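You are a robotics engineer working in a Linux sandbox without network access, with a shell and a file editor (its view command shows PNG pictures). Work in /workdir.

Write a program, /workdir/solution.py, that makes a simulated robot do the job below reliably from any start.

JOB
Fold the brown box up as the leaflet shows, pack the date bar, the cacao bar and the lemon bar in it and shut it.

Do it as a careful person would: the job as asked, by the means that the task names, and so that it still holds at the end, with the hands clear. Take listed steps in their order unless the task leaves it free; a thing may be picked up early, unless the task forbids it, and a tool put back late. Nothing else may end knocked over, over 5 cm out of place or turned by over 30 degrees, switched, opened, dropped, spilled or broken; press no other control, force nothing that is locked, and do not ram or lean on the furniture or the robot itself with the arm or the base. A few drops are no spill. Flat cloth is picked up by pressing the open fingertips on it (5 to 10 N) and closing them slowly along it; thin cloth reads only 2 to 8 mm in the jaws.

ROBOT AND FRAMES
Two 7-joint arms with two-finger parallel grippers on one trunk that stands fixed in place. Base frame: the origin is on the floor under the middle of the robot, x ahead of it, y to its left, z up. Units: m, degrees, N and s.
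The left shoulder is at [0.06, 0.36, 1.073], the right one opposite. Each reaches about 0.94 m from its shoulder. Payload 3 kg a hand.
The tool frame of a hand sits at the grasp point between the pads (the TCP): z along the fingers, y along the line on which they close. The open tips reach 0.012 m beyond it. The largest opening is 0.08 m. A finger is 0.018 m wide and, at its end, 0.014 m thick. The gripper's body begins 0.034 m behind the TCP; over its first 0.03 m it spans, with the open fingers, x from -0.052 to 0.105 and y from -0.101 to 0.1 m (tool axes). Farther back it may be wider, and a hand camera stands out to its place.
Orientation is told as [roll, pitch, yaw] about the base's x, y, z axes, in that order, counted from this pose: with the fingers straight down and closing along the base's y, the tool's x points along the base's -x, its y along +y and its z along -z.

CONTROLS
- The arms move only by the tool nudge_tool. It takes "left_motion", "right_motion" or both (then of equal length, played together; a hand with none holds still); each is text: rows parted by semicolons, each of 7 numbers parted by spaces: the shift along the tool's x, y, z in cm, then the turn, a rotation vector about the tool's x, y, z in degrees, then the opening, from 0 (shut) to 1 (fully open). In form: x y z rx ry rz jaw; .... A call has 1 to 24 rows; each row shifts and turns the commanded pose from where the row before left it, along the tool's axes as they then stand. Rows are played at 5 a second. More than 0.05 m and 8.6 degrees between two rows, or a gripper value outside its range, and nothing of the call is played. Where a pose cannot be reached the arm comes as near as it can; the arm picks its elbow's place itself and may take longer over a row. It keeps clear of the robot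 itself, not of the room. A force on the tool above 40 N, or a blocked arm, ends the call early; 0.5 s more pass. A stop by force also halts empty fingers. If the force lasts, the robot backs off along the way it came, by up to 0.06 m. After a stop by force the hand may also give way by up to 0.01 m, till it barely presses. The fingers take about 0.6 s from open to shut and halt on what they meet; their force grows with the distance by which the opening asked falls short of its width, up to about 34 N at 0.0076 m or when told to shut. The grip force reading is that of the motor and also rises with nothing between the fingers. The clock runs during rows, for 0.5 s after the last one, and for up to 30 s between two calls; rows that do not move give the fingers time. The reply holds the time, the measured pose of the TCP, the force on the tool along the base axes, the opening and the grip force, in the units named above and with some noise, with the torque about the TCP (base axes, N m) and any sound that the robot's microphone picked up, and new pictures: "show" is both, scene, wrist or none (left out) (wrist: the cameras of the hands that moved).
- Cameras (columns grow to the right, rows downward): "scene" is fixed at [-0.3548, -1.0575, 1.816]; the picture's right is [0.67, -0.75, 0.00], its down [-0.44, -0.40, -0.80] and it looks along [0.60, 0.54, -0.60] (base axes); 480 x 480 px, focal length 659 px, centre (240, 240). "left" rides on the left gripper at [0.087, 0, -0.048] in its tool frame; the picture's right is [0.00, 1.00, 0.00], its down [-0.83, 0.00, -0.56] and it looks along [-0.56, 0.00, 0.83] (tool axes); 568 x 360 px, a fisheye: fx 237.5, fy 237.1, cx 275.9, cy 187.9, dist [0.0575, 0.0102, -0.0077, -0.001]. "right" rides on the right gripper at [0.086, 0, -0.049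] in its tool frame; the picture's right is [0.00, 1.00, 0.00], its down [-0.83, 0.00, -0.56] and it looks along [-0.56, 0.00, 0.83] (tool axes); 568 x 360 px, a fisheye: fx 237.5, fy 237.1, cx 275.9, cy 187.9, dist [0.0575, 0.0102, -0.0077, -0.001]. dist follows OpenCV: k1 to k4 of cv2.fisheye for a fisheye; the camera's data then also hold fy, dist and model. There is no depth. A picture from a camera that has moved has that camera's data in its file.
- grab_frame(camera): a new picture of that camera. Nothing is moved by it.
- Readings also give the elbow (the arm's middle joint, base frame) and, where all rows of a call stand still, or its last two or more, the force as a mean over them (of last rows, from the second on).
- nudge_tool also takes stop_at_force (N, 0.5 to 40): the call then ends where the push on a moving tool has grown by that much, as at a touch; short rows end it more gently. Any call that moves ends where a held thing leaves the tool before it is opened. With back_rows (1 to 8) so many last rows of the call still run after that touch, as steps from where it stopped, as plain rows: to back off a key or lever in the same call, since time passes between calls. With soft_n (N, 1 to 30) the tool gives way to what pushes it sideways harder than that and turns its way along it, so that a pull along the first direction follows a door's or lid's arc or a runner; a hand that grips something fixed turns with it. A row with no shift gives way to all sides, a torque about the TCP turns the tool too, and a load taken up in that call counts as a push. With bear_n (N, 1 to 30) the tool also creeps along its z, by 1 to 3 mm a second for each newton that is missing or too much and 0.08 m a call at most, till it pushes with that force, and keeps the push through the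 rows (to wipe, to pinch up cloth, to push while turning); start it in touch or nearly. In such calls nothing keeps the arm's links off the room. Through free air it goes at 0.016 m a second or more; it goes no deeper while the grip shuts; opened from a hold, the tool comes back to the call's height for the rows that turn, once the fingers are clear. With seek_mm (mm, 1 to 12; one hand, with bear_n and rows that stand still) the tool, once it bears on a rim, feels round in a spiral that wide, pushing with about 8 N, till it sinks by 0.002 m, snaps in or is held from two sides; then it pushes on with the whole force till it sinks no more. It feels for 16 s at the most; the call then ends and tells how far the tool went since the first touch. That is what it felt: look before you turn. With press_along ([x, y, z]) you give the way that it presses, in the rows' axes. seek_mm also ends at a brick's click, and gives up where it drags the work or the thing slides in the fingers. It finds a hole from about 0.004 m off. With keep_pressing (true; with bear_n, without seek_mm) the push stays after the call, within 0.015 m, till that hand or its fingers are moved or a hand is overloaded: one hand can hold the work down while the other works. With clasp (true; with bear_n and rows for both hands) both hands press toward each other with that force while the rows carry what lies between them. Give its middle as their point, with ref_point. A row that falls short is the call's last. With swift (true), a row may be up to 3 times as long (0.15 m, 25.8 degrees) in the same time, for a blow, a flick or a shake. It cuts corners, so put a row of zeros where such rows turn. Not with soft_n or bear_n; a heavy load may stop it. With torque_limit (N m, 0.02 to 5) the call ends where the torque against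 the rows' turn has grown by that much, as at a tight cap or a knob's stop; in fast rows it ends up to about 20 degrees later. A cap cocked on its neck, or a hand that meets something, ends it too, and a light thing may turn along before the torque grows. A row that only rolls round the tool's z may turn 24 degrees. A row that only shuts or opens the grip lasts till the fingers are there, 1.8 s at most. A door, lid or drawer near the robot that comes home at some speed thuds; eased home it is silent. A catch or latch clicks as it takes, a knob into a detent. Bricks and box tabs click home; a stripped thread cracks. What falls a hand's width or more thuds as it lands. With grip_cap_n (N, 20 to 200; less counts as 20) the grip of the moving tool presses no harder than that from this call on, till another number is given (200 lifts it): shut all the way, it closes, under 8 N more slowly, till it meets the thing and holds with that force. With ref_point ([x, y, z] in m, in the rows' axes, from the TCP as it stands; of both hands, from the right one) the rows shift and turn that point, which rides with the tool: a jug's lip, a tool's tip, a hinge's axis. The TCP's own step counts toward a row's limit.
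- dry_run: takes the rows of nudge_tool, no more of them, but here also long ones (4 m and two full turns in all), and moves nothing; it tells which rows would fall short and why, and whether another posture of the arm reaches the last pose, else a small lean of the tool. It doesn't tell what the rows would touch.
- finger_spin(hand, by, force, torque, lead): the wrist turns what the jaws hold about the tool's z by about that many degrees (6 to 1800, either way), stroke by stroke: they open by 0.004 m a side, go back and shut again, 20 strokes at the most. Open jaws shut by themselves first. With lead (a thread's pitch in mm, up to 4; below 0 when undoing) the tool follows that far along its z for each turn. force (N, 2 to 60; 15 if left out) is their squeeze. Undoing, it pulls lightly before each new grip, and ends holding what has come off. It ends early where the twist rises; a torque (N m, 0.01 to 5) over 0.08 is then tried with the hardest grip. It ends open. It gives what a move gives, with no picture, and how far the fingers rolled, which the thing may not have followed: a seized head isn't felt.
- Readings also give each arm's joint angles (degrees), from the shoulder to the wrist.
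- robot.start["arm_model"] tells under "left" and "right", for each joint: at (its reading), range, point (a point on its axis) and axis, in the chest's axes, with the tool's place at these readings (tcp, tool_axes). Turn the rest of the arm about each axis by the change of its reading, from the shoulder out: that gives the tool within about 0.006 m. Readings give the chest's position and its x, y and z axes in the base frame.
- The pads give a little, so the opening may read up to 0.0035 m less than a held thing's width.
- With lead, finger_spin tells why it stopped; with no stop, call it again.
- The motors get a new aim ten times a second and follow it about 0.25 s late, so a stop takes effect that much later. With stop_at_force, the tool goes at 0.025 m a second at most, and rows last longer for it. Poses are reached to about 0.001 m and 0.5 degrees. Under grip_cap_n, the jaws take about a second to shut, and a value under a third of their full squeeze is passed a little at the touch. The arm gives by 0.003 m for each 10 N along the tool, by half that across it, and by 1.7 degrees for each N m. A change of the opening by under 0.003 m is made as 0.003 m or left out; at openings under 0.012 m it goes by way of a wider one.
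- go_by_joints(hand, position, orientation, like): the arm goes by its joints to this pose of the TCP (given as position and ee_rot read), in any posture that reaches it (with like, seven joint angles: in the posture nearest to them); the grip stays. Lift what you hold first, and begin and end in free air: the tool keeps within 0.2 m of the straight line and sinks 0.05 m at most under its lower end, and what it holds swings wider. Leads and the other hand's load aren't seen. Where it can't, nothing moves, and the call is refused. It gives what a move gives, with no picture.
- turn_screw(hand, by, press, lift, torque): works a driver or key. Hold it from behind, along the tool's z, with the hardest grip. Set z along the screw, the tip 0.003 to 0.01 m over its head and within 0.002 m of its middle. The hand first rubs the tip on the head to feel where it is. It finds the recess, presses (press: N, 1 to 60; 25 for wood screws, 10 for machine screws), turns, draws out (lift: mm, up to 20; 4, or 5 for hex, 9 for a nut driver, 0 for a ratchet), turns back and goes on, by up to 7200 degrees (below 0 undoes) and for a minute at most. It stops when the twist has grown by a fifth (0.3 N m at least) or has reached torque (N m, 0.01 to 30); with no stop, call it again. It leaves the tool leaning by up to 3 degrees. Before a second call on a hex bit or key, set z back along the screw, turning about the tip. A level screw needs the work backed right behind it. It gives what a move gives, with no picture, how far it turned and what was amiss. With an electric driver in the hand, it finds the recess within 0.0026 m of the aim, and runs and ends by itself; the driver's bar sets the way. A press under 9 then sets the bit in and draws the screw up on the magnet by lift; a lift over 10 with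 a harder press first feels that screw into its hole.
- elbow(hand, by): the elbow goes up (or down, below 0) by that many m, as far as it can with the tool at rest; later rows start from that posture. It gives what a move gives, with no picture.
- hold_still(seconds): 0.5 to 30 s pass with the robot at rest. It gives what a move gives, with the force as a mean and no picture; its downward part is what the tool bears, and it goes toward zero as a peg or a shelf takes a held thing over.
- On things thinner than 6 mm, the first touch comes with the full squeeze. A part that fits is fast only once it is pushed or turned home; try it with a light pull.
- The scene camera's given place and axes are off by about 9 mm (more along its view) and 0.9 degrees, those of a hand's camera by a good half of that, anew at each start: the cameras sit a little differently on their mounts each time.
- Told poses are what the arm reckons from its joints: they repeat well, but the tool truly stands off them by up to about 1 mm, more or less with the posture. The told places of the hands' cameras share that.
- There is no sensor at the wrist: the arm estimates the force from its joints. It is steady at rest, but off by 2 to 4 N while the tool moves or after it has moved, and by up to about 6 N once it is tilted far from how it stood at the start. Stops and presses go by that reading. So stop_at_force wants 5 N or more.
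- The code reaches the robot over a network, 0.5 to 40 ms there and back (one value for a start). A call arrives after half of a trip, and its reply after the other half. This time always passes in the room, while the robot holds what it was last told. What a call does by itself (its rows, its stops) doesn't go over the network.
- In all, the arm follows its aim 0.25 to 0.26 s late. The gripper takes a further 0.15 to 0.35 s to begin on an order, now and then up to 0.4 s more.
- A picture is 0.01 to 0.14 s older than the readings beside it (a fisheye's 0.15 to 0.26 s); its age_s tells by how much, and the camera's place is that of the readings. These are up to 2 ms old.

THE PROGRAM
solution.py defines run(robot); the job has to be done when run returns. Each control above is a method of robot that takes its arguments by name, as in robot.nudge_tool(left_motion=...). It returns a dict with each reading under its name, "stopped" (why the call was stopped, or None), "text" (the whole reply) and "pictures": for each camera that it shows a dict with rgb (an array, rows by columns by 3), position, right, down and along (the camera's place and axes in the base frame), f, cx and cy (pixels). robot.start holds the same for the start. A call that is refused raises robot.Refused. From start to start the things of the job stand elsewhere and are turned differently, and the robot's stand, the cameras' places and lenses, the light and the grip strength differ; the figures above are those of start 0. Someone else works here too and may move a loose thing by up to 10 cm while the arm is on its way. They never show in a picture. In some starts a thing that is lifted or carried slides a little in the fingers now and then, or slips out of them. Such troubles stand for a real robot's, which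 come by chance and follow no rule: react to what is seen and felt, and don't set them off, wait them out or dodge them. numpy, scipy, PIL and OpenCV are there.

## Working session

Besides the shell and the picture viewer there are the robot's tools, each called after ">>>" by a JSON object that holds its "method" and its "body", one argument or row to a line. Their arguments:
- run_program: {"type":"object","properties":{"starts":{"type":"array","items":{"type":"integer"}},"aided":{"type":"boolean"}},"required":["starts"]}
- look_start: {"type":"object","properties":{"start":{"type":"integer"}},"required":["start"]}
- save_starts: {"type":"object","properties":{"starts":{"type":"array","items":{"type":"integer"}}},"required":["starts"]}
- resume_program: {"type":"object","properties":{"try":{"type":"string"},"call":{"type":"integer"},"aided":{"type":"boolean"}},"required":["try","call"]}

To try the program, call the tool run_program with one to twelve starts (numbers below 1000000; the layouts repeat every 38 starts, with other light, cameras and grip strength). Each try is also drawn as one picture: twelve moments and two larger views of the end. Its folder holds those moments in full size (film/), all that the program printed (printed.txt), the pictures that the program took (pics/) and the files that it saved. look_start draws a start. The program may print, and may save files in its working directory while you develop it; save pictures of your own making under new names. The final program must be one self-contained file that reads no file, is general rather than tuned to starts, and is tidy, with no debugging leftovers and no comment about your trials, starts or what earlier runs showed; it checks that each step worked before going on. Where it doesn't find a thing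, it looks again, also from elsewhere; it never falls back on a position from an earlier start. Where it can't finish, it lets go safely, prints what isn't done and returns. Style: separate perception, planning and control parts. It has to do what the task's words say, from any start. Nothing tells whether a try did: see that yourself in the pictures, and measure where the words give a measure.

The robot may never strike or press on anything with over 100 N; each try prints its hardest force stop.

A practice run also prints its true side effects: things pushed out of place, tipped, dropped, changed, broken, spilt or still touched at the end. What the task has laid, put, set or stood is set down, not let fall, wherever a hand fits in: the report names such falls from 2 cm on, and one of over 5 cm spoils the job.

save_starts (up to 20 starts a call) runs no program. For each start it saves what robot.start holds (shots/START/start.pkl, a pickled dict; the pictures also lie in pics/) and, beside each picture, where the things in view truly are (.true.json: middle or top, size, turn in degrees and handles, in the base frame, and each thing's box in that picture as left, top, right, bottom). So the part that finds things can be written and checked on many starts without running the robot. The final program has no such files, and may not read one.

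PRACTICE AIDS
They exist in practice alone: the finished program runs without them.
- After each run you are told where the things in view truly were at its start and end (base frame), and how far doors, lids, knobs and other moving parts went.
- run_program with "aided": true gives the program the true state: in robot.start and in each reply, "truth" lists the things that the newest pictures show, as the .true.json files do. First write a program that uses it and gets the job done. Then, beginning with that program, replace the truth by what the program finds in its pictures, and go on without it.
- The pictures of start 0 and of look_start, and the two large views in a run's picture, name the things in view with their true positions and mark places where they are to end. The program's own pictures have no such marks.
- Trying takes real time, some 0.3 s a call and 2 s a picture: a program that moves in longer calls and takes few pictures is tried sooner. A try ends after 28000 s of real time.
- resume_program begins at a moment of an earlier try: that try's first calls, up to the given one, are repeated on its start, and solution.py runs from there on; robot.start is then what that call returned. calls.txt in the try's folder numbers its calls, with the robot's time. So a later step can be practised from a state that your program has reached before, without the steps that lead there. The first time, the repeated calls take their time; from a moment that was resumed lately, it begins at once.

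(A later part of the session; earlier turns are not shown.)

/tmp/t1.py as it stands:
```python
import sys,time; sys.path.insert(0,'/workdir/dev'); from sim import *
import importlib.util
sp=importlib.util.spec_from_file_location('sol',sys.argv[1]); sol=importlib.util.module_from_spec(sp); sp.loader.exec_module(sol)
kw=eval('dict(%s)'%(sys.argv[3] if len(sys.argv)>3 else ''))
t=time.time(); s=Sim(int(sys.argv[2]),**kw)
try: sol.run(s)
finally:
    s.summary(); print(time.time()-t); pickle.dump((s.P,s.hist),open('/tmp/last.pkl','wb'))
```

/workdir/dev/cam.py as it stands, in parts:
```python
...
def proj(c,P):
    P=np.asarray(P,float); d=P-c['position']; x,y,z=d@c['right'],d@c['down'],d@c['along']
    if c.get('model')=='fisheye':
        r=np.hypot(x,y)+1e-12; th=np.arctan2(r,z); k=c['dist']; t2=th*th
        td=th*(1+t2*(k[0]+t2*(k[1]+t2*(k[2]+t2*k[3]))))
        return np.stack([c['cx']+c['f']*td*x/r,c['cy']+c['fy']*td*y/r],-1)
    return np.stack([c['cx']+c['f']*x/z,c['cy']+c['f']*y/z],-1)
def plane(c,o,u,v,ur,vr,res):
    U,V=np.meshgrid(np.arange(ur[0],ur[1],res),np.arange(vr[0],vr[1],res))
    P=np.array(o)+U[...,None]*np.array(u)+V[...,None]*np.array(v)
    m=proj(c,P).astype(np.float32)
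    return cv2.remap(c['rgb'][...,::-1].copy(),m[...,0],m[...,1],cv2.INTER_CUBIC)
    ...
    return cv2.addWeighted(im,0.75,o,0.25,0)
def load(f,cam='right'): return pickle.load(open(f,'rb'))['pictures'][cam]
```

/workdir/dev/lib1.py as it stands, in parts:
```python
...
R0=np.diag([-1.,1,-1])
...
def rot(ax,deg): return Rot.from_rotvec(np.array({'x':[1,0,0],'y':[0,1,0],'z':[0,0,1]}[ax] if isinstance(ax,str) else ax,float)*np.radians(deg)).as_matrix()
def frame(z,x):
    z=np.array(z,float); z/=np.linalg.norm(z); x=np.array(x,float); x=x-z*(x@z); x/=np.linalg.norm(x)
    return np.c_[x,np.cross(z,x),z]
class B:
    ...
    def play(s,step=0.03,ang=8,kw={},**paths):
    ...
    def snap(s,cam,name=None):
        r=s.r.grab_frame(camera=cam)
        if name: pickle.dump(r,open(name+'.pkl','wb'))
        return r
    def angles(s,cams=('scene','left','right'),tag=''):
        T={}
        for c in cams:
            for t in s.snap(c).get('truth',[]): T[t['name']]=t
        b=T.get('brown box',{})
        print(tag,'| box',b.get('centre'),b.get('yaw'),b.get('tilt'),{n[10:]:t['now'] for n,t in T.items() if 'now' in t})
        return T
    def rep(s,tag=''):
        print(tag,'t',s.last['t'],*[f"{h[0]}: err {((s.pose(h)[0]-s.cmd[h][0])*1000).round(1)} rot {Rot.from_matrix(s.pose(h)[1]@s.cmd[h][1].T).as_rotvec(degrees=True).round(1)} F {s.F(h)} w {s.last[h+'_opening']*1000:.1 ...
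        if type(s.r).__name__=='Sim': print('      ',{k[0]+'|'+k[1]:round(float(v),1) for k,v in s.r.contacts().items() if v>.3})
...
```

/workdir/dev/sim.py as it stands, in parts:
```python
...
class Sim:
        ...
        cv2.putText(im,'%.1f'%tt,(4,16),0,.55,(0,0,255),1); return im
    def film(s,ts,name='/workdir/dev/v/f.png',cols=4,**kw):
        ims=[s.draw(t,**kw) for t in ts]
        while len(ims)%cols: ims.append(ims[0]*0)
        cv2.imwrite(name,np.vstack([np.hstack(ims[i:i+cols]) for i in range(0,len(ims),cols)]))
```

```bash
cd /workdir; cat > dev/e4.py <<'E'
UP=np.array([0,0,1.])
def sc(a): return np.sin(np.radians(a)),np.cos(np.radians(a))
def unit(a): n,c=sc(a); return np.array([c,n])
class Box:
    def __init__(s,x,y,yaw): s.o=np.array([x,y,.74]); s.yaw=yaw; s.R=rot('z',yaw)
    def pt(s,x,y,z): return s.o+s.R@np.array([x,y,z])/1000
    def dir(s,x,y,z=0): return s.R@np.array([x,y,z],float)
class Crease:
    def __init__(s,box,h,u):
        s.h=box.pt(*h,0); s.u=box.dir(*u)
    def pt(s,u,z): return s.h+(u*s.u+z*UP)/1000
    def side(s,u,z,lean,cam=1):
        n,c=sc(lean); ef=-n*s.u-c*UP; eo=c*s.u-n*UP
        return s.pt(u,z)+(8.8*eo-12*ef)/1000,frame(ef,eo*cam),0
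    def press(s,u,z,lean,jaw=0):
        n,c=sc(lean); ef=-n*s.u-c*UP; eo=c*s.u-n*UP
        return s.pt(u,z)+(-7.5*eo-12*ef)/1000,frame(ef,eo),jaw
class Job:
    def __init__(s,robot): s.b=B(robot); s.r=robot; s.take(robot.start.get('truth',[])); s.ang={}
    def take(s,T):
        for t in T:
            if t['name']=='brown box': s.box=Box(*t['centre'][:2],t['yaw']); s.tilt=t['tilt']
    def look(s,*names,cam='right'):
        T=s.b.snap(cam)['truth']; s.take(T); d={t['name'][10:]:t.get('now') for t in T}
        print('   ANGLE',{n:d.get(n) for n in names},s.box.o[:2],s.box.yaw,s.tilt)
    def drag(s,x,y,yaw,at=(0,45)):
        b=s.b; b0=s.box; d=(yaw-b0.yaw+180)%360-180; b1=Box(x,y,yaw)
        p0,p1=b0.pt(*at,0),b1.pt(*at,0)
        P=lambda t,z:(p0+(p1-p0)*t+UP*(z+12)/1000,rot('z',b0.yaw+d*t)@frame(-UP,[0,-1,0]),1)
        b.play(0.04,8,right=[P(0,100),P(0,10)]); b.play(0.005,8,right=[P(0,-4)]); b.rep('press')
        b.play(0.006,4,right=[P(1,-4)]); b.rep('dragged')
        b.play(0.03,8,right=[P(1,8),P(1,150)]); s.look()
    def fold(s,name,worker,holder,C,L,hold):
        b=s.b; P=C.side
        pl=lambda st,w,h=None:b.play(st,8,**({worker:w,holder:h} if h else {worker:w}))
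        pl(0.04,[P(L+6,100,0),P(L+6,8,0)],[hold(100),hold(12)])
        pl(0.004,[P(L+6,-1.5,0)],[hold(-7)]); b.rep('down')
        def edge(a,lean,push,below=3):
            return P(*(L*unit(a)+[0,3]-push*unit(-lean)+below*unit(-90-lean)),lean)
        pl(0.004,[edge(0,0,12,5)]); b.rep('in')
        pl(0.005,[edge(8,0,12),edge(16,0,12),edge(24,4,10)]); b.rep('lift'); s.look(name,cam=worker)
        path=[edge(34,10,8,4),edge(46,17,5,7),edge(58,24,4,11),edge(70,25,3,14)]
        r=L-14
        face=lambda a,lean,push=2:P(*(r*unit(a)+[0,1.5]+(1.5-push)*unit(a-90)),lean)
        path+=[face(a,l) for a,l in((85,25),(100,22),(115,19),(130,16),(145,13),(160,10),(172,8))]
        pl(0.009,path); b.rep('over'); s.look(name,cam=worker)
        pl(0.004,[face(180,8,9)]); b.rep('flat'); s.look(name,cam=worker)
        pl(0.015,[face(a,10,0) for a in(160,130,100)]+[P(18,30,10)]); s.look(name,cam=worker)
        pl(0.03,[P(18,100,0)],[hold(100)])
def run(robot):
    j=Job(robot); b=j.b
    j.drag(0.55,-0.19,270)
    box=j.box
    p,R=b.cmd['right']; b.play(0.04,8,right=[(p+[0,-.1,0],rot('z',90)@R0,0)],left=[(box.pt(-130,40,200),rot('z',-90)@R0,0)])
    j.fold('right side','right','left',Crease(box,(81.5,35),(1,0)),43.5,lambda z:Crease(box,(0,35),(-1,0)).press(50,z,15))
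    box=j.box
    j.fold('left side','left','right',Crease(box,(-81.5,35),(-1,0)),43.5,lambda z:Crease(box,(0,35),(1,0)).press(50,z,10))
    b.angles()
E
cat > /tmp/r.sh <<'E'
cd /workdir; cat dev/lib1.py $1 > solution.py; python3 /tmp/t1.py solution.py $2 "$3" 2>&1 | sed "s/'[a-z_]*|table': [0-9.]*, //g; s/np.float64//g" | cut -c1-${W:-250}
E
bash /tmp/r.sh dev/e4.py 1
```

```text
press t 4.7 r: err [0.8 0.2 7.3] rot [ 0.1 -0.1  0.1] F [-1.6 -0.6 12.7] w 80.0 g 0.5
       {'base|right_finger-1': 11.3}
dragged t 10.0 r: err [1.4 0.3 7.2] rot [-0.  -0.4 -0.6] F [-0.5 -0.8 11.1] w 80.0 g 0.1
       {'base|right_finger1': 5.5, 'base|right_finger-1': 5.8}
   ANGLE {} [ 0.647  -0.1902] 179.0 0.0
  > left hand out of reach: row 11 short by 0.006 m 0.3 deg q [ 34.  71.  11.  22. -10.  87. -29.]
  > left hand out of reach: row 1 short by 0.086 m 10.7 deg q [ 39.  68.   1.  34.  -0.  68. -54.]
  > left hand out of reach: row 1 short by 0.071 m 9.0 deg q [  38.   79.   10.   34.    0.   70. -141.]
down t 20.0 l: err [-54.6  47.2  10.7] rot [-5.7 -6.9  1.5] F [ 1.  -0.4  0.4] w -2.3 g 19.8 r: err [ 0.2 -0.  -0. ] rot [ 0.  0. -0.] F [0.  0.5 0.5] w -2.2 g 19.8
       {'lemon|table': 0.5}
in t 21.5 r: err [-3.6 -0.  -0.4] rot [-0.1  0.3  0.2] F [-6.3 -0.1  1.6] w -2.2 g 19.8
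       {'right_finger1|table': 5.5, 'lemon|table': 0.5}
lift t 23.2 r: err [ 0.1 -0.  -0.1] rot [ 0.  0. -0.] F [ 0.1 -0.  -0.6] w -2.2 g 19.8
       {'lemon|table': 0.5}
   ANGLE {'right side': 0.1} [ 0.6571 -0.1902] 179.2 0.0
over t 25.9 r: err [-2.9  0.7  3.8] rot [-0.  -0.2  0.5] F [-8.4  0.3  8.5] w -2.2 g 19.8
       {'base|left_finger-1': 6.2, 'left_block|right_body': 8.5}
   ANGLE {'right side': 0.1} [ 0.6582 -0.1899] 179.1 0.0
flat t 27.0 r: err [-2.9  0.9 11.5] rot [-0.  -0.4  0.5] F [-11.4  -0.2  21.4] w -2.2 g 19.8
       {'base|left_finger-1': 0.8, 'right_finger1|right_side': 8.7, 'right_finger-1|right_side': 9.9, 'left_block|right_body': 5.7}
   ANGLE {'right side': 0.1} [ 0.6585 -0.1897] 179.1 0.0
   ANGLE {'right side': 0.1} [ 0.6585 -0.1897] 179.1 0.0
  > left hand out of reach: row 1 short by 0.071 m 9.0 deg q [  38.   80.   10.   34.    0.   70. -141.]
  > left hand out of reach: row 1 short by 0.070 m 9.2 deg q [  37.   73.    9.   34.   -0.   74. -140.]
  > left hand out of reach: row 1 short by 0.115 m 9.8 deg q [  38.   78.   -0.   34.   -0.   58. -142.]
down t 33.6 l: err [-85.2  68.   48. ] rot [-5.9 -7.3  0. ] F [-0.2  0.1  2. ] w -2.2 g 19.8 r: err [ 0.6  0.2 10.2] rot [-0.  -0.4  0. ] F [-3.6 -0.9 18. ] w -2.2 g 19.9
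       {'base|right_finger-1': 16.5}
  > left hand out of reach: row 1 short by 0.118 m 9.3 deg q [  39.   78.    0.   34.   -0.   59. -142.]
in t 35.1 l: err [-75.9  62.1  46.5] rot [-5.3 -6.5 -0. ] F [ 1.7  0.9 -0.4] w -2.2 g 19.8
       {'base|right_finger-1': 16.4}
  > left hand out of reach: row 1 short by 0.108 m 8.5 deg q [  39.   78.    0.   34.   -0.   60. -142.]
lift t 36.8 l: err [-77.9  62.8  13.1] rot [-6.9 -8.8  0.5] F [ 1.  -0.2 -1. ] w -2.2 g 19.8
       {'base|right_finger-1': 16.4}
   ANGLE {'left side': 0.0} [ 0.6586 -0.1897] 179.1 0.0
  > left hand out of reach: row 1 short by 0.105 m 12.1 deg q [  35.   79.   10.   34.   -6.   61. -141.]
over t 39.5 l: err [-45.2  53.1  22.3] rot [-6.2 -7.2  1.4] F [19.3  6.2 13.3] w -2.2 g 19.8
       {'base|right_finger1': 30.0, 'left_block|right_body': 19.4}
   ANGLE {'left side': 0.0} [ 0.6548 -0.1924] 179.3 0.0
  > left hand out of reach: row 1 short by 0.075 m 8.9 deg q [  39.   80.    5.   34.   -0.   64. -141.]
flat t 40.6 l: err [-45.7  52.4  25.5] rot [-6.4 -7.3  1.7] F [20.8  3.5 15.2] w -2.2 g 19.8
       {'base|right_finger1': 31.8, 'left_block|right_body': 20.9}
   ANGLE {'left side': 0.0} [ 0.6546 -0.1923] 179.3 0.0
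  > left hand out of reach: row 1 short by 0.077 m 9.1 deg q [  39.   81.    5.   34.    0.   63. -141.]
   ANGLE {'left side': 0.0} [ 0.6566 -0.1896] 178.9 0.0
  > left hand out of reach: row 1 short by 0.100 m 11.9 deg q [  37.   78.    5.   34.   -0.   64. -143.]
 | box [(0.6569), (-0.1897), (0.7415)] 179.0 0.0 {'right side': 0.1, 'left side': 0.0, 'right front ear': -0.0, 'left front ear': -0.0, 'right back ear': -0.0, 'left back ear': 0.0, 'front wall': 0.0, 'wall top': -0.0, 'inner wall': -0.0, 'back wall'
sim t 44.0 calls 21  min arm gap -0.004 (t=40.1) maxF 27 latched False 
 odd touches {('left_body', 'right_block'): ((20.7), 25.3), ('left_block', 'right_body'): ((34.0), 40.1)} 
 {'right side': 0.1, 'left side': 0.0, 'right front ear': -0.0, 'left front ear': -0.0, 'right back ear': -0.0, 'left back ear': 0.0, 'front wall': 0.0, 'wall top': -0.0, 'inner wall': -0.0, 'back wall': 0.0, 'lid': 0.0, 'right lid wing': -0.0, 'left
19.40474581718445
```

```bash
cd /workdir; cat > /tmp/v2.py <<'E'
import sys,json; sys.path.insert(0,'/workdir/dev')
from cam import *
ims=[]
for s in range(38):
    d=pickle.load(open(f'shots/{s}/start.pkl','rb'))['pictures']
    row=[]
    for cam,yr in(('left',(-0.35,0.0)),('right',(0.0,0.7))):
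        c=d[cam]
        for k in('position','right','down','along'): c[k]=np.array(c[k])
        row.append(plane(c,[0,0,.74],[0,-1,0],[-1,0,0],yr,(-0.85,-0.42),0.003))
    im=np.hstack(row)
    for x in(.5,.55): cv2.line(im,(0,int((.85-x)/.003)),(im.shape[1],int((.85-x)/.003)),(0,0,255),1)
    for y in(.5,.6): cv2.line(im,(int((y+.35)/.003),0),(int((y+.35)/.003),200),(0,0,255),1)
    cv2.putText(im,str(s),(2,14),0,.5,(255,0,0),2); ims.append(im)
    for c in['scene','right','left']:
        for t in json.load(open(f'shots/{s}/pics/000_{c}.true.json'))['things']:
            if t['name']=='box leaflet': print(s,t['centre'],t['size'],t['yaw'])
ims+=[ims[0]*0]*2
cv2.imwrite('dev/v/a.png',np.vstack([np.hstack(ims[i:i+5]) for i in range(0,40,5)]))
E
python3 /tmp/v2.py
```

```text
(no output)
```

View /workdir/dev/v/a.png

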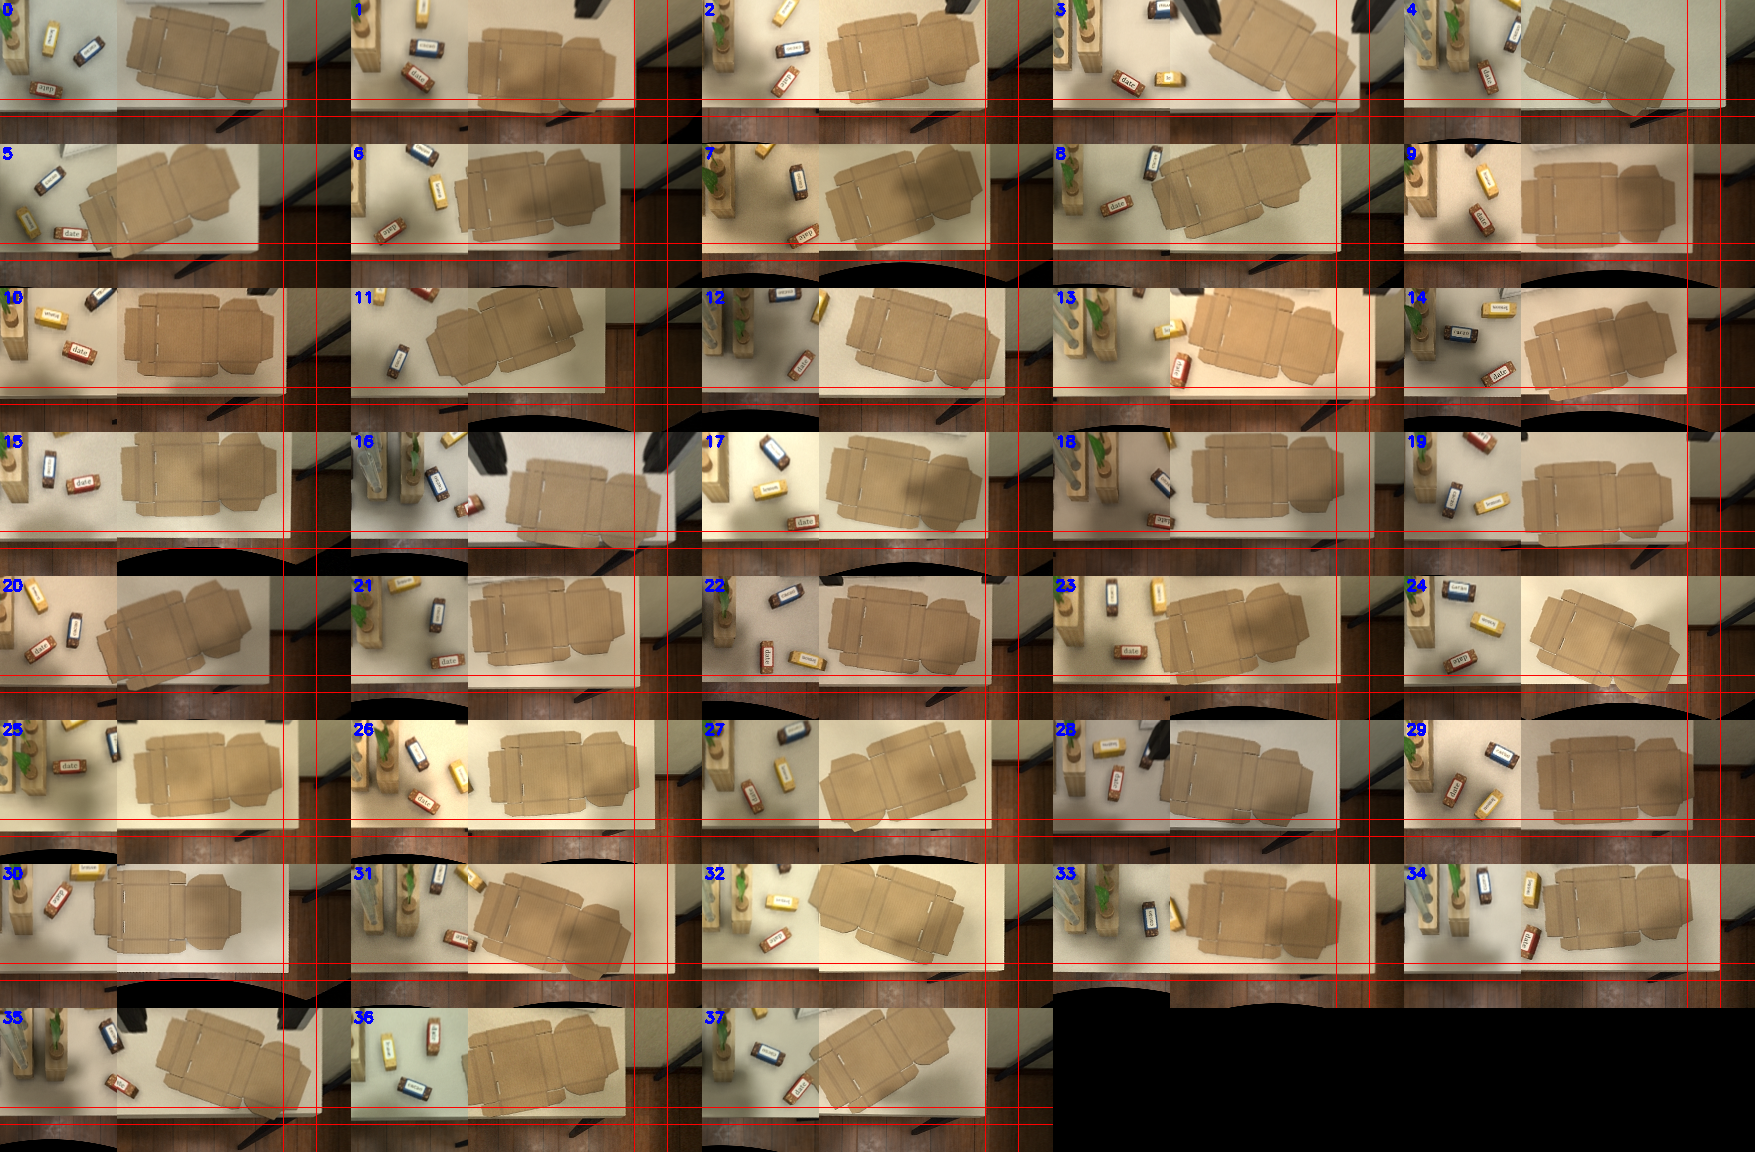

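```bash
cd /workdir; ls -la . dev runs; cat dev/lib1.py; cat dev/e4.py
```

```text
.:
total 36
drwxr-xr-x  7 agent agent 4096 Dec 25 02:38 .
drwxr-xr-x 22 root  root  4096 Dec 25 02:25 ..
drwxr-xr-x  3 agent agent 4096 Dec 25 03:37 dev
drwxr-xr-x  2 agent agent 4096 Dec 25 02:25 pics
drwxr-xr-x 17 agent agent 4096 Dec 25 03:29 runs
drwxr-xr-x 40 agent agent 4096 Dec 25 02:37 shots
-rw-r--r--  1 agent agent 7002 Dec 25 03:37 solution.py
drwxr-xr-x  3 agent agent 4096 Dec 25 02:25 start0

dev:
total 64
drwxr-xr-x 3 agent agent  4096 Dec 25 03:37 .
drwxr-xr-x 7 agent agent  4096 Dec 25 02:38 ..
-rw-r--r-- 1 agent agent  1328 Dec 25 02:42 cam.py
-rw-r--r-- 1 agent agent  2846 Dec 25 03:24 e1.py
-rw-r--r-- 1 agent agent  3021 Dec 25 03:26 e2.py
-rw-r--r-- 1 agent agent  2234 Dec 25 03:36 e3.py
-rw-r--r-- 1 agent agent  3257 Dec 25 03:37 e4.py
-rw-r--r-- 1 agent agent  2808 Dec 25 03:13 kin.py
-rw-r--r-- 1 agent agent  1411 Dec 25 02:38 lib0.py
-rw-r--r-- 1 agent agent  3745 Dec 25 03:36 lib1.py
-rw-r--r-- 1 agent agent 17916 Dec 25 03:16 sim.py
drwxr-xr-x 2 agent agent  4096 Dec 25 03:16 v

runs:
total 68
drwxr-xr-x 17 agent agent 4096 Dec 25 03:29 .
drwxr-xr-x  7 agent agent 4096 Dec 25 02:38 ..
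drwxr-xr-x  4 agent agent 4096 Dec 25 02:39 003_start26
drwxr-xr-x  4 agent agent 4096 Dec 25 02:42 004_start26
drwxr-xr-x  4 agent agent 4096 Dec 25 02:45 005_start26
drwxr-xr-x  4 agent agent 4096 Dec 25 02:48 006_start1
drwxr-xr-x  4 agent agent 4096 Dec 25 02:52 007_start1
drwxr-xr-x  4 agent agent 4096 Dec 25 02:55 008_start1
drwxr-xr-x  4 agent agent 4096 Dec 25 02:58 009_start1
drwxr-xr-x  4 agent agent 4096 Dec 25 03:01 010_start1
drwxr-xr-x  4 agent agent 4096 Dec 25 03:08 011_start1
drwxr-xr-x  4 agent agent 4096 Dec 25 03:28 012_start1
drwxr-xr-x  4 agent agent 4096 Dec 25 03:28 012_start19
drwxr-xr-x  4 agent agent 4096 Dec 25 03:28 012_start9
drwxr-xr-x  4 agent agent 4096 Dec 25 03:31 013_start1
drwxr-xr-x  4 agent agent 4096 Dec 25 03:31 013_start19
drwxr-xr-x  4 agent agent 4096 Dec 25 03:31 013_start9
import numpy as np, pickle
from scipy.spatial.transform import Rotation as Rot
np.set_printoptions(precision=4,suppress=True,linewidth=160)
R0=np.diag([-1.,1,-1])
H=('left','right')
def rot_of(r): return Rot.from_euler('xyz',r,degrees=True).as_matrix()@R0
def rot(ax,deg): return Rot.from_rotvec(np.array({'x':[1,0,0],'y':[0,1,0],'z':[0,0,1]}[ax] if isinstance(ax,str) else ax,float)*np.radians(deg)).as_matrix()
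def frame(z,x):
    z=np.array(z,float); z/=np.linalg.norm(z); x=np.array(x,float); x=x-z*(x@z); x/=np.linalg.norm(x)
    return np.c_[x,np.cross(z,x),z]
class B:
    def __init__(s,robot):
        s.r=robot; s.last=robot.start; s.jaw={h:min(1,s.last[h+'_opening']/0.08) for h in H}; s.used=()
        s.cmd={h:s.pose(h) for h in H}
    def pose(s,h): return np.array(s.last[h+'_position']),rot_of(s.last[h+'_ee_rot'])
    def F(s,h): return np.array(s.last[h+'_contact_force'])
    def play(s,step=0.03,ang=8,kw={},**paths):
        # paths: hand -> list of (p,R,jaw) of equal length
        s.used=tuple(paths); cur={h:(*s.cmd[h],s.jaw[h]) for h in paths}; seq={h:[] for h in paths}
        for k in range(len(next(iter(paths.values())))):
            n=1;tg={}
            for h in paths:
                w=list(paths[h][k])+[None]*3; w=[cur[h][i] if w[i] is None else w[i] for i in range(3)]; w[0]=np.array(w[0],float)
                rv=Rot.from_matrix(cur[h][1].T@w[1]).as_rotvec(); tg[h]=(w,rv)
                n=max(n,int(np.ceil(np.linalg.norm(w[0]-cur[h][0])/step-1e-6)),int(np.ceil(np.degrees(np.linalg.norm(rv))/ang-1e-6)))
            for h in paths:
                w,rv=tg[h]
                for i in range(1,n+1): seq[h].append((cur[h][0]+(w[0]-cur[h][0])*i/n,cur[h][1]@Rot.from_rotvec(rv*i/n).as_matrix(),w[2]))
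                cur[h]=tuple(w)
        N=len(next(iter(seq.values())))
        for i in range(0,N,24):
            a={}
            for h in paths:
                p,R=s.cmd[h]; rows=[]
                for q,Q,j in seq[h][i:i+24]:
                    rows.append(' '.join('%.4f'%v for v in [*(R.T@(q-p)*100),*Rot.from_matrix(R.T@Q).as_rotvec(degrees=True),j])); p,R=q,Q; s.jaw[h]=j
                a[h+'_motion']=';'.join(rows); s.cmd[h]=(p,R)
            s.last=s.r.nudge_tool(**a,**kw)
            for ln in s.last['text'].split('\n'):
                if not ln.startswith(('stops so far','t:','left_','right_','chest','left joints','right joints')): print('  >',ln[:300])
            if 'commanded pose is now' in s.last['text']:
                for h in paths: s.cmd[h]=s.pose(h)
            if s.last['stopped']: break
        return s.last
    def go(s,h,p=None,R=None,jaw=None,step=0.03,ang=8,**kw):
        return s.play(step,ang,kw,**{h:[(p,R,jaw)]})
    def snap(s,cam,name=None):
        r=s.r.grab_frame(camera=cam)
        if name: pickle.dump(r,open(name+'.pkl','wb'))
        return r
    def angles(s,cams=('scene','left','right'),tag=''):
        T={}
        for c in cams:
            for t in s.snap(c).get('truth',[]): T[t['name']]=t
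        b=T.get('brown box',{})
        print(tag,'| box',b.get('centre'),b.get('yaw'),b.get('tilt'),{n[10:]:t['now'] for n,t in T.items() if 'now' in t})
        return T
    def rep(s,tag=''):
        print(tag,'t',s.last['t'],*[f"{h[0]}: err {((s.pose(h)[0]-s.cmd[h][0])*1000).round(1)} rot {Rot.from_matrix(s.pose(h)[1]@s.cmd[h][1].T).as_rotvec(degrees=True).round(1)} F {s.F(h)} w {s.last[h+'_opening']*1000:.1f} g {s.last[h+'_grip_force']:.1f}" for h in H if h in s.used])
        if type(s.r).__name__=='Sim': print('      ',{k[0]+'|'+k[1]:round(float(v),1) for k,v in s.r.contacts().items() if v>.3})
def boxframe(truth):
    b=[t for t in truth if t['name']=='brown box'][0]
    return np.array([*b['centre'][:2],0.74]),rot('z',b['yaw'])
UP=np.array([0,0,1.])
def sc(a): return np.sin(np.radians(a)),np.cos(np.radians(a))
def unit(a): n,c=sc(a); return np.array([c,n])
class Box:
    def __init__(s,x,y,yaw): s.o=np.array([x,y,.74]); s.yaw=yaw; s.R=rot('z',yaw)
    def pt(s,x,y,z): return s.o+s.R@np.array([x,y,z])/1000
    def dir(s,x,y,z=0): return s.R@np.array([x,y,z],float)
class Crease:
    def __init__(s,box,h,u):
        s.h=box.pt(*h,0); s.u=box.dir(*u)
    def pt(s,u,z): return s.h+(u*s.u+z*UP)/1000
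    def side(s,u,z,lean,cam=1):
        n,c=sc(lean); ef=-n*s.u-c*UP; eo=c*s.u-n*UP
        return s.pt(u,z)+(8.8*eo-12*ef)/1000,frame(ef,eo*cam),0
    def press(s,u,z,lean,jaw=0):
        n,c=sc(lean); ef=-n*s.u-c*UP; eo=c*s.u-n*UP
        return s.pt(u,z)+(-7.5*eo-12*ef)/1000,frame(ef,eo),jaw
class Job:
    def __init__(s,robot): s.b=B(robot); s.r=robot; s.take(robot.start.get('truth',[])); s.ang={}
    def take(s,T):
        for t in T:
            if t['name']=='brown box': s.box=Box(*t['centre'][:2],t['yaw']); s.tilt=t['tilt']
    def look(s,*names,cam='right'):
        T=s.b.snap(cam)['truth']; s.take(T); d={t['name'][10:]:t.get('now') for t in T}
        print('   ANGLE',{n:d.get(n) for n in names},s.box.o[:2],s.box.yaw,s.tilt)
    def drag(s,x,y,yaw,at=(0,45)):
        b=s.b; b0=s.box; d=(yaw-b0.yaw+180)%360-180; b1=Box(x,y,yaw)
        p0,p1=b0.pt(*at,0),b1.pt(*at,0)
        P=lambda t,z:(p0+(p1-p0)*t+UP*(z+12)/1000,rot('z',b0.yaw+d*t)@frame(-UP,[0,-1,0]),1)
        b.play(0.04,8,right=[P(0,100),P(0,10)]); b.play(0.005,8,right=[P(0,-4)]); b.rep('press')
        b.play(0.006,4,right=[P(1,-4)]); b.rep('dragged')
        b.play(0.03,8,right=[P(1,8),P(1,150)]); s.look()
    def fold(s,name,worker,holder,C,L,hold):
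        b=s.b; P=C.side
        pl=lambda st,w,h=None:b.play(st,8,**({worker:w,holder:h} if h else {worker:w}))
        pl(0.04,[P(L+6,100,0),P(L+6,8,0)],[hold(100),hold(12)])
        pl(0.004,[P(L+6,-1.5,0)],[hold(-7)]); b.rep('down')
        def edge(a,lean,push,below=3):
            return P(*(L*unit(a)+[0,3]-push*unit(-lean)+below*unit(-90-lean)),lean)
        pl(0.004,[edge(0,0,12,5)]); b.rep('in')
        pl(0.005,[edge(8,0,12),edge(16,0,12),edge(24,4,10)]); b.rep('lift'); s.look(name,cam=worker)
        path=[edge(34,10,8,4),edge(46,17,5,7),edge(58,24,4,11),edge(70,25,3,14)]
        r=L-14
        face=lambda a,lean,push=2:P(*(r*unit(a)+[0,1.5]+(1.5-push)*unit(a-90)),lean)
        path+=[face(a,l) for a,l in((85,25),(100,22),(115,19),(130,16),(145,13),(160,10),(172,8))]
        pl(0.009,path); b.rep('over'); s.look(name,cam=worker)
        pl(0.004,[face(180,8,9)]); b.rep('flat'); s.look(name,cam=worker)
        pl(0.015,[face(a,10,0) for a in(160,130,100)]+[P(18,30,10)]); s.look(name,cam=worker)
        pl(0.03,[P(18,100,0)],[hold(100)])
def run(robot):
    j=Job(robot); b=j.b
    j.drag(0.55,-0.19,270)
    box=j.box
    p,R=b.cmd['right']; b.play(0.04,8,right=[(p+[0,-.1,0],rot('z',90)@R0,0)],left=[(box.pt(-130,40,200),rot('z',-90)@R0,0)])
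    j.fold('right side','right','left',Crease(box,(81.5,35),(1,0)),43.5,lambda z:Crease(box,(0,35),(-1,0)).press(50,z,15))
    box=j.box
    j.fold('left side','left','right',Crease(box,(-81.5,35),(-1,0)),43.5,lambda z:Crease(box,(0,35),(1,0)).press(50,z,10))
    b.angles()
```

View /workdir/start0/pics/000_scene.png

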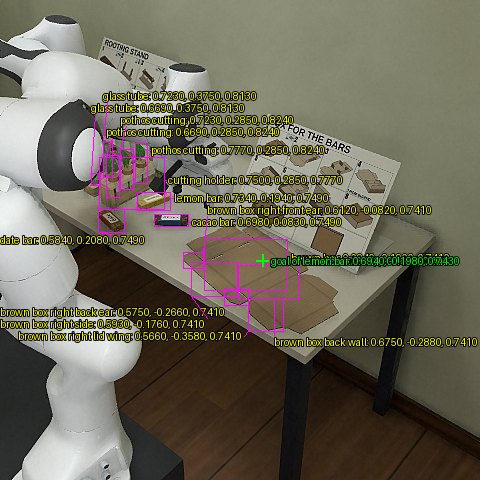

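```bash
cd /workdir; ls dev/v runs/003_start26 runs/003_start26/pics runs/004_start26; cat runs/013_start1/printed.txt | head -40; cat runs/011_start1/printed.txt
```

```text
dev/v:
a.png
f.png
sc0.png
sc20.png

runs/003_start26:
calls.txt
film
film.png
leaf0.pkl
leaf1.pkl
leaf2.pkl
pics
printed.txt
sc.pkl
solution.py
top.pkl

runs/003_start26/pics:
000_left.json
000_left.png
000_right.json
000_right.png
000_scene.json
000_scene.png
002_right.json
002_right.png
004_right.json
004_right.png
007_right.json
007_right.png
009_right.json
009_right.png
010_scene.json
010_scene.png

runs/004_start26:
calls.txt
film
film.png
hand0.pkl
hand1.pkl
hand2.pkl
leaf0.pkl
leaf1.pkl
leaf2.pkl
lefthand0.pkl
pics
printed.txt
sc.pkl
solution.py
st0.pkl
st1.pkl
st2.pkl
top0.pkl
top1.pkl
top2.pkl
top3.pkl
top4.pkl
top5.pkl
top6.pkl
top7.pkl
pressed left side A 11 t 4.5 r: err [ 0.4 -0.3 11. ] rot [-0.1 -0.1  0. ] F [-9.7 -4.4 23. ] w 80.0 g 0.0
squeezed t 6.0 r: err [ 1.7 -0.4 10.9] rot [0.  0.1 0. ] F [-5.3 -2.7 21.7] w 70.1 g 1.1
  > stops so far: 1, the hardest at 40 N
  > stopped in row 2 (right hand): the force on the tool passed its limit at 40 N (the readings are from after the stop); the commanded pose is now the measured one
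phi 0 t 6.8 r: err [0. 0. 0.] rot [0. 0. 0.] F [-2.  -0.2  4.9] w 67.3 g 0.3
  > stops so far: 1, the hardest at 40 N
phi 3 t 8.0 r: err [1.4 0.5 9.5] rot [0.3 0.9 0.1] F [-4.5 -3.8 18.8] w 63.5 g 1.9
   ANGLE left side 1.3 [0.643, -0.162, 0.741] 176.0 0
  > stops so far: 1, the hardest at 40 N
phi 6 t 9.1 r: err [0.7 0.9 9.2] rot [0.6 0.8 0.2] F [-5.2 -2.8 17.6] w 60.8 g 1.1
  > stops so far: 2, the hardest at 40 N
  > stopped in row 3 (right hand): the force on the tool passed its limit at 40 N (the readings are from after the stop); the commanded pose is now the measured one
phi 10 t 10.1 r: err [0. 0. 0.] rot [0. 0. 0.] F [-0.6 -0.4  2.4] w 56.8 g 0.1
  > stops so far: 2, the hardest at 40 N
phi 14 t 11.2 r: err [1.2 1.5 8.8] rot [0.1 0.4 0.1] F [-4.2 -3.1 18.9] w 53.8 g 0.0
   ANGLE left side 1.3 [0.65, -0.161, 0.741] 176.0 0
  > stops so far: 2, the hardest at 40 N
up t 13.2 r: err [4.4 0.7 9.3] rot [ 0.4 -0.5 -0. ] F [ 6.5 -1.9 17.3] w 17.3 g 0.0
   ANGLE left side 1.3 [0.654, -0.162, 0.741] 175.0 0
  > stops so far: 2, the hardest at 40 N
  > stops so far: 2, the hardest at 40 N
   ANGLE left side 1.3 [0.625, -0.162, 0.741] 177.0 0
  > stops so far: 2, the hardest at 40 N
  > stops so far: 3, the hardest at 41 N
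  > stopped in row 5 (right hand): the force on the tool passed its limit at 41 N (the readings are from after the stop); the commanded pose is now the measured one
pressed lid flap A 16 t 21.4 r: err [0. 0. 0.] rot [0. 0. 0.] F [-2.5 -2.3  5.5] w 79.2 g 0.1
  > stops so far: 3, the hardest at 41 N
squeezed t 22.7 r: err [ 2.9 -1.1 15.9] rot [-0.1 -0.7 -0.2] F [-9.  -3.6 37.7] w 72.2 g 8.9
  > stops so far: 3, the hardest at 41 N
phi 0 t 24.5 r: err [ 3.2  0.3 14.6] rot [ 1.5 -0.8 -0.2] F [-8.7  0.5 33.5] w 70.5 g 17.6
  > stops so far: 3, the hardest at 41 N
phi 3 t 26.1 r: err [ 2.9  0.2 13.9] rot [ 1.8 -0.7  0. ] F [-6.8 -1.9 32.4] w 61.4 g 3.2
   ANGLE lid flap 4.8 [0.627, -0.161, 0.742] 177.0 0
  > stops so far: 3, the hardest at 41 N
phi 6 t 27.3 r: err [ 3.6  1.7 13.5] rot [ 1.8 -0.9  0.1] F [-4.5 -2.3 31.2] w 59.9 g 0.0
  > stops so far: 3, the hardest at 41 N
phi 10 t 28.4 r: err [ 3.5  2.8 12.7] rot [ 2.1 -1.1  0.2] F [-5.   1.  31.6] w 56.6 g 0.0
  > stops so far: 3, the hardest at 41 N
phi 14 t 29.6 r: err [ 3.6  3.8 12.4] rot [ 2.  -1.2  0.2] F [-4.1  2.  29.7] w 53.4 g 0.1
   ANGLE lid flap 0.9 [0.627, -0.162, 0.742] 177.0 0
down t 7.5 l: err [ 0.7902 -0.5441  7.5   ] F [-3.8  2.2 12.3] r: err [-0.1077  0.132   0.5044] F [-1.6  0.5  1.7]
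dragged t 9.6 l: err [ 3.1171 -0.3368  7.4   ] F [ 4.6  0.1 10.3] r: err [0.0923 0.132  0.4044] F [-1.5  0.5  1.7]
 | box [0.621, -0.162, 0.742] 178.0 0 {'front wall': 0.1, 'wall top': 0.0, 'inner wall': 0.0, 'right back ear': -0.0, 'right side': 0.0, 'left front ear': 0.1, 'right front ear': 0.1, 'left side': 0.0, 'right lid wing': -0.0, 'back wall': -0.1, 'left back ear': -0.0}
 | box [0.621, -0.162, 0.742] 178.0 0 {'front wall': 0.1, 'wall top': 0.0, 'inner wall': 0.0, 'right back ear': -0.0, 'right side': 0.0, 'left front ear': 0.1, 'right front ear': 0.1, 'left side': 0.0, 'right lid wing': -0.0, 'back wall': -0.1, 'left back ear': -0.0}
low t 12.2 l: err [ 3.1171 -0.4368 13.3   ] F [-0.8  4.2 21.6] r: err [-0.1781 -0.2396  0.7394] F [0.8 0.7 0.3]
amax 5 t 13.9 l: err [ 3.2171 -0.4368 13.3   ] F [-0.4  4.3 21.5] r: err [-0.7341  0.0588 -0.2748] F [-1.1 -2.3 -1.4]
held 2.7
amax 10 t 15.5 l: err [ 3.2171 -0.5368 13.4   ] F [-0.1  4.1 21.3] r: err [-0.5995  0.0716  0.3457] F [-2.8  0.8 -1.6]
held 7.4
amax 20 t 17.2 l: err [ 3.4171 -0.8368 13.5   ] F [ 0.5  3.6 21. ] r: err [-1.0084 -0.7687 -0.2462] F [-6.1 -0.3 -3. ]
held 13.0
amax 30 t 19.0 l: err [ 3.9171 -0.9368 13.8   ] F [ 2.   2.9 20.5] r: err [-1.2741 -0.9652  0.2712] F [-6.5 -2.2 -1.7]
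held 20.3
amax 30 t 20.5 l: err [ 4.0171 -0.9368 13.7   ] F [ 2.2  2.8 20.4] r: err [-0.9741 -1.0652  0.2712] F [-5.8 -2.2 -1.7]
held 20.8
back t 21.9 l: err [ 4.0171 -1.1368 13.4   ] F [ 2.6  2.3 20.2] r: err [ 0.2007 -0.0424  1.1222] F [-1.2 -0.1  0.8]
free 7.6
amax 60 t 25.1 l: err [ 4.2171 -1.3368 13.5   ] F [ 3.6  1.3 19.3] r: err [-2.9095  0.0005  0.3746] F [-6.9 -2.3 -1.4]
held 51.0
back t 26.8 l: err [ 4.2171 -1.3368 13.4   ] F [ 3.4  1.1 19.3] r: err [-0.5993 -0.9424  0.5222] F [-0.8  1.2  1.5]
free 23.8
amax 90 t 30.8 l: err [ 4.2171 -1.6368 13.3   ] F [ 4.   0.6 19.1] r: err [-2.3491  0.2432  1.8044] F [-5.2  0.5  2.2]
held 80.8
back t 32.7 l: err [ 4.2171 -1.6368 13.3   ] F [ 3.7  1.  19.1] r: err [-0.4927 -0.4042  0.4124] F [0.3 1.2 1.7]
free 40.3
amax 120 t 37.2 l: err [ 4.2171 -1.6368 13.4   ] F [ 3.9  0.7 19.2] r: err [-1.2903 -0.1001  2.1746] F [-3.4  1.4  4.5]
held 111.3
back t 39.2 l: err [ 4.1171 -1.7368 13.3   ] F [ 3.5  0.8 19.3] r: err [-0.3724 -0.0347  0.5237] F [0.5 0.  0.8]
free 57.2
amax 145 t 43.6 l: err [ 4.1171 -1.7368 13.3   ] F [ 3.9  0.6 19.2] r: err [-1.0759 -0.334   3.3081] F [-1.8 -0.5  5.6]
held 135.1
back t 45.5 l: err [ 4.1171 -1.7368 13.3   ] F [ 2.9  1.4 20.2] r: err [-0.9724 -0.8297  0.0172] F [ 0.1 -0.7  0.4]
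free 70.7
later 70.6
 | box [0.624, -0.163, 0.742] 179.0 0 {'front wall': 0.2, 'right back ear': -1.4, 'wall top': 0.0, 'right side': 70.6, 'inner wall': 0.0, 'right front ear': -1.3, 'left front ear': 1.3, 'left side': 0.0, 'back wall': -0.2, 'right lid wing': -0.0, 'lid': 0.1}
```

```bash
cd /workdir; python3 -c "
import pickle,cv2,numpy as np
ims=[]
for f in ['runs/003_start26/leaf0','runs/003_start26/leaf1','runs/004_start26/leaf1','runs/004_start26/leaf2']:
    d=pickle.load(open(f+'.pkl','rb'))['pictures']; c=list(d.values())[0]; ims.append(cv2.resize(c['rgb'][...,::-1],None,fx=1.5,fy=1.5,interpolation=cv2.INTER_CUBIC))
cv2.imwrite('dev/v/a.png',np.vstack([np.hstack(ims[:2]),np.hstack(ims[2:])]))
"
```

```text
(no output)
```

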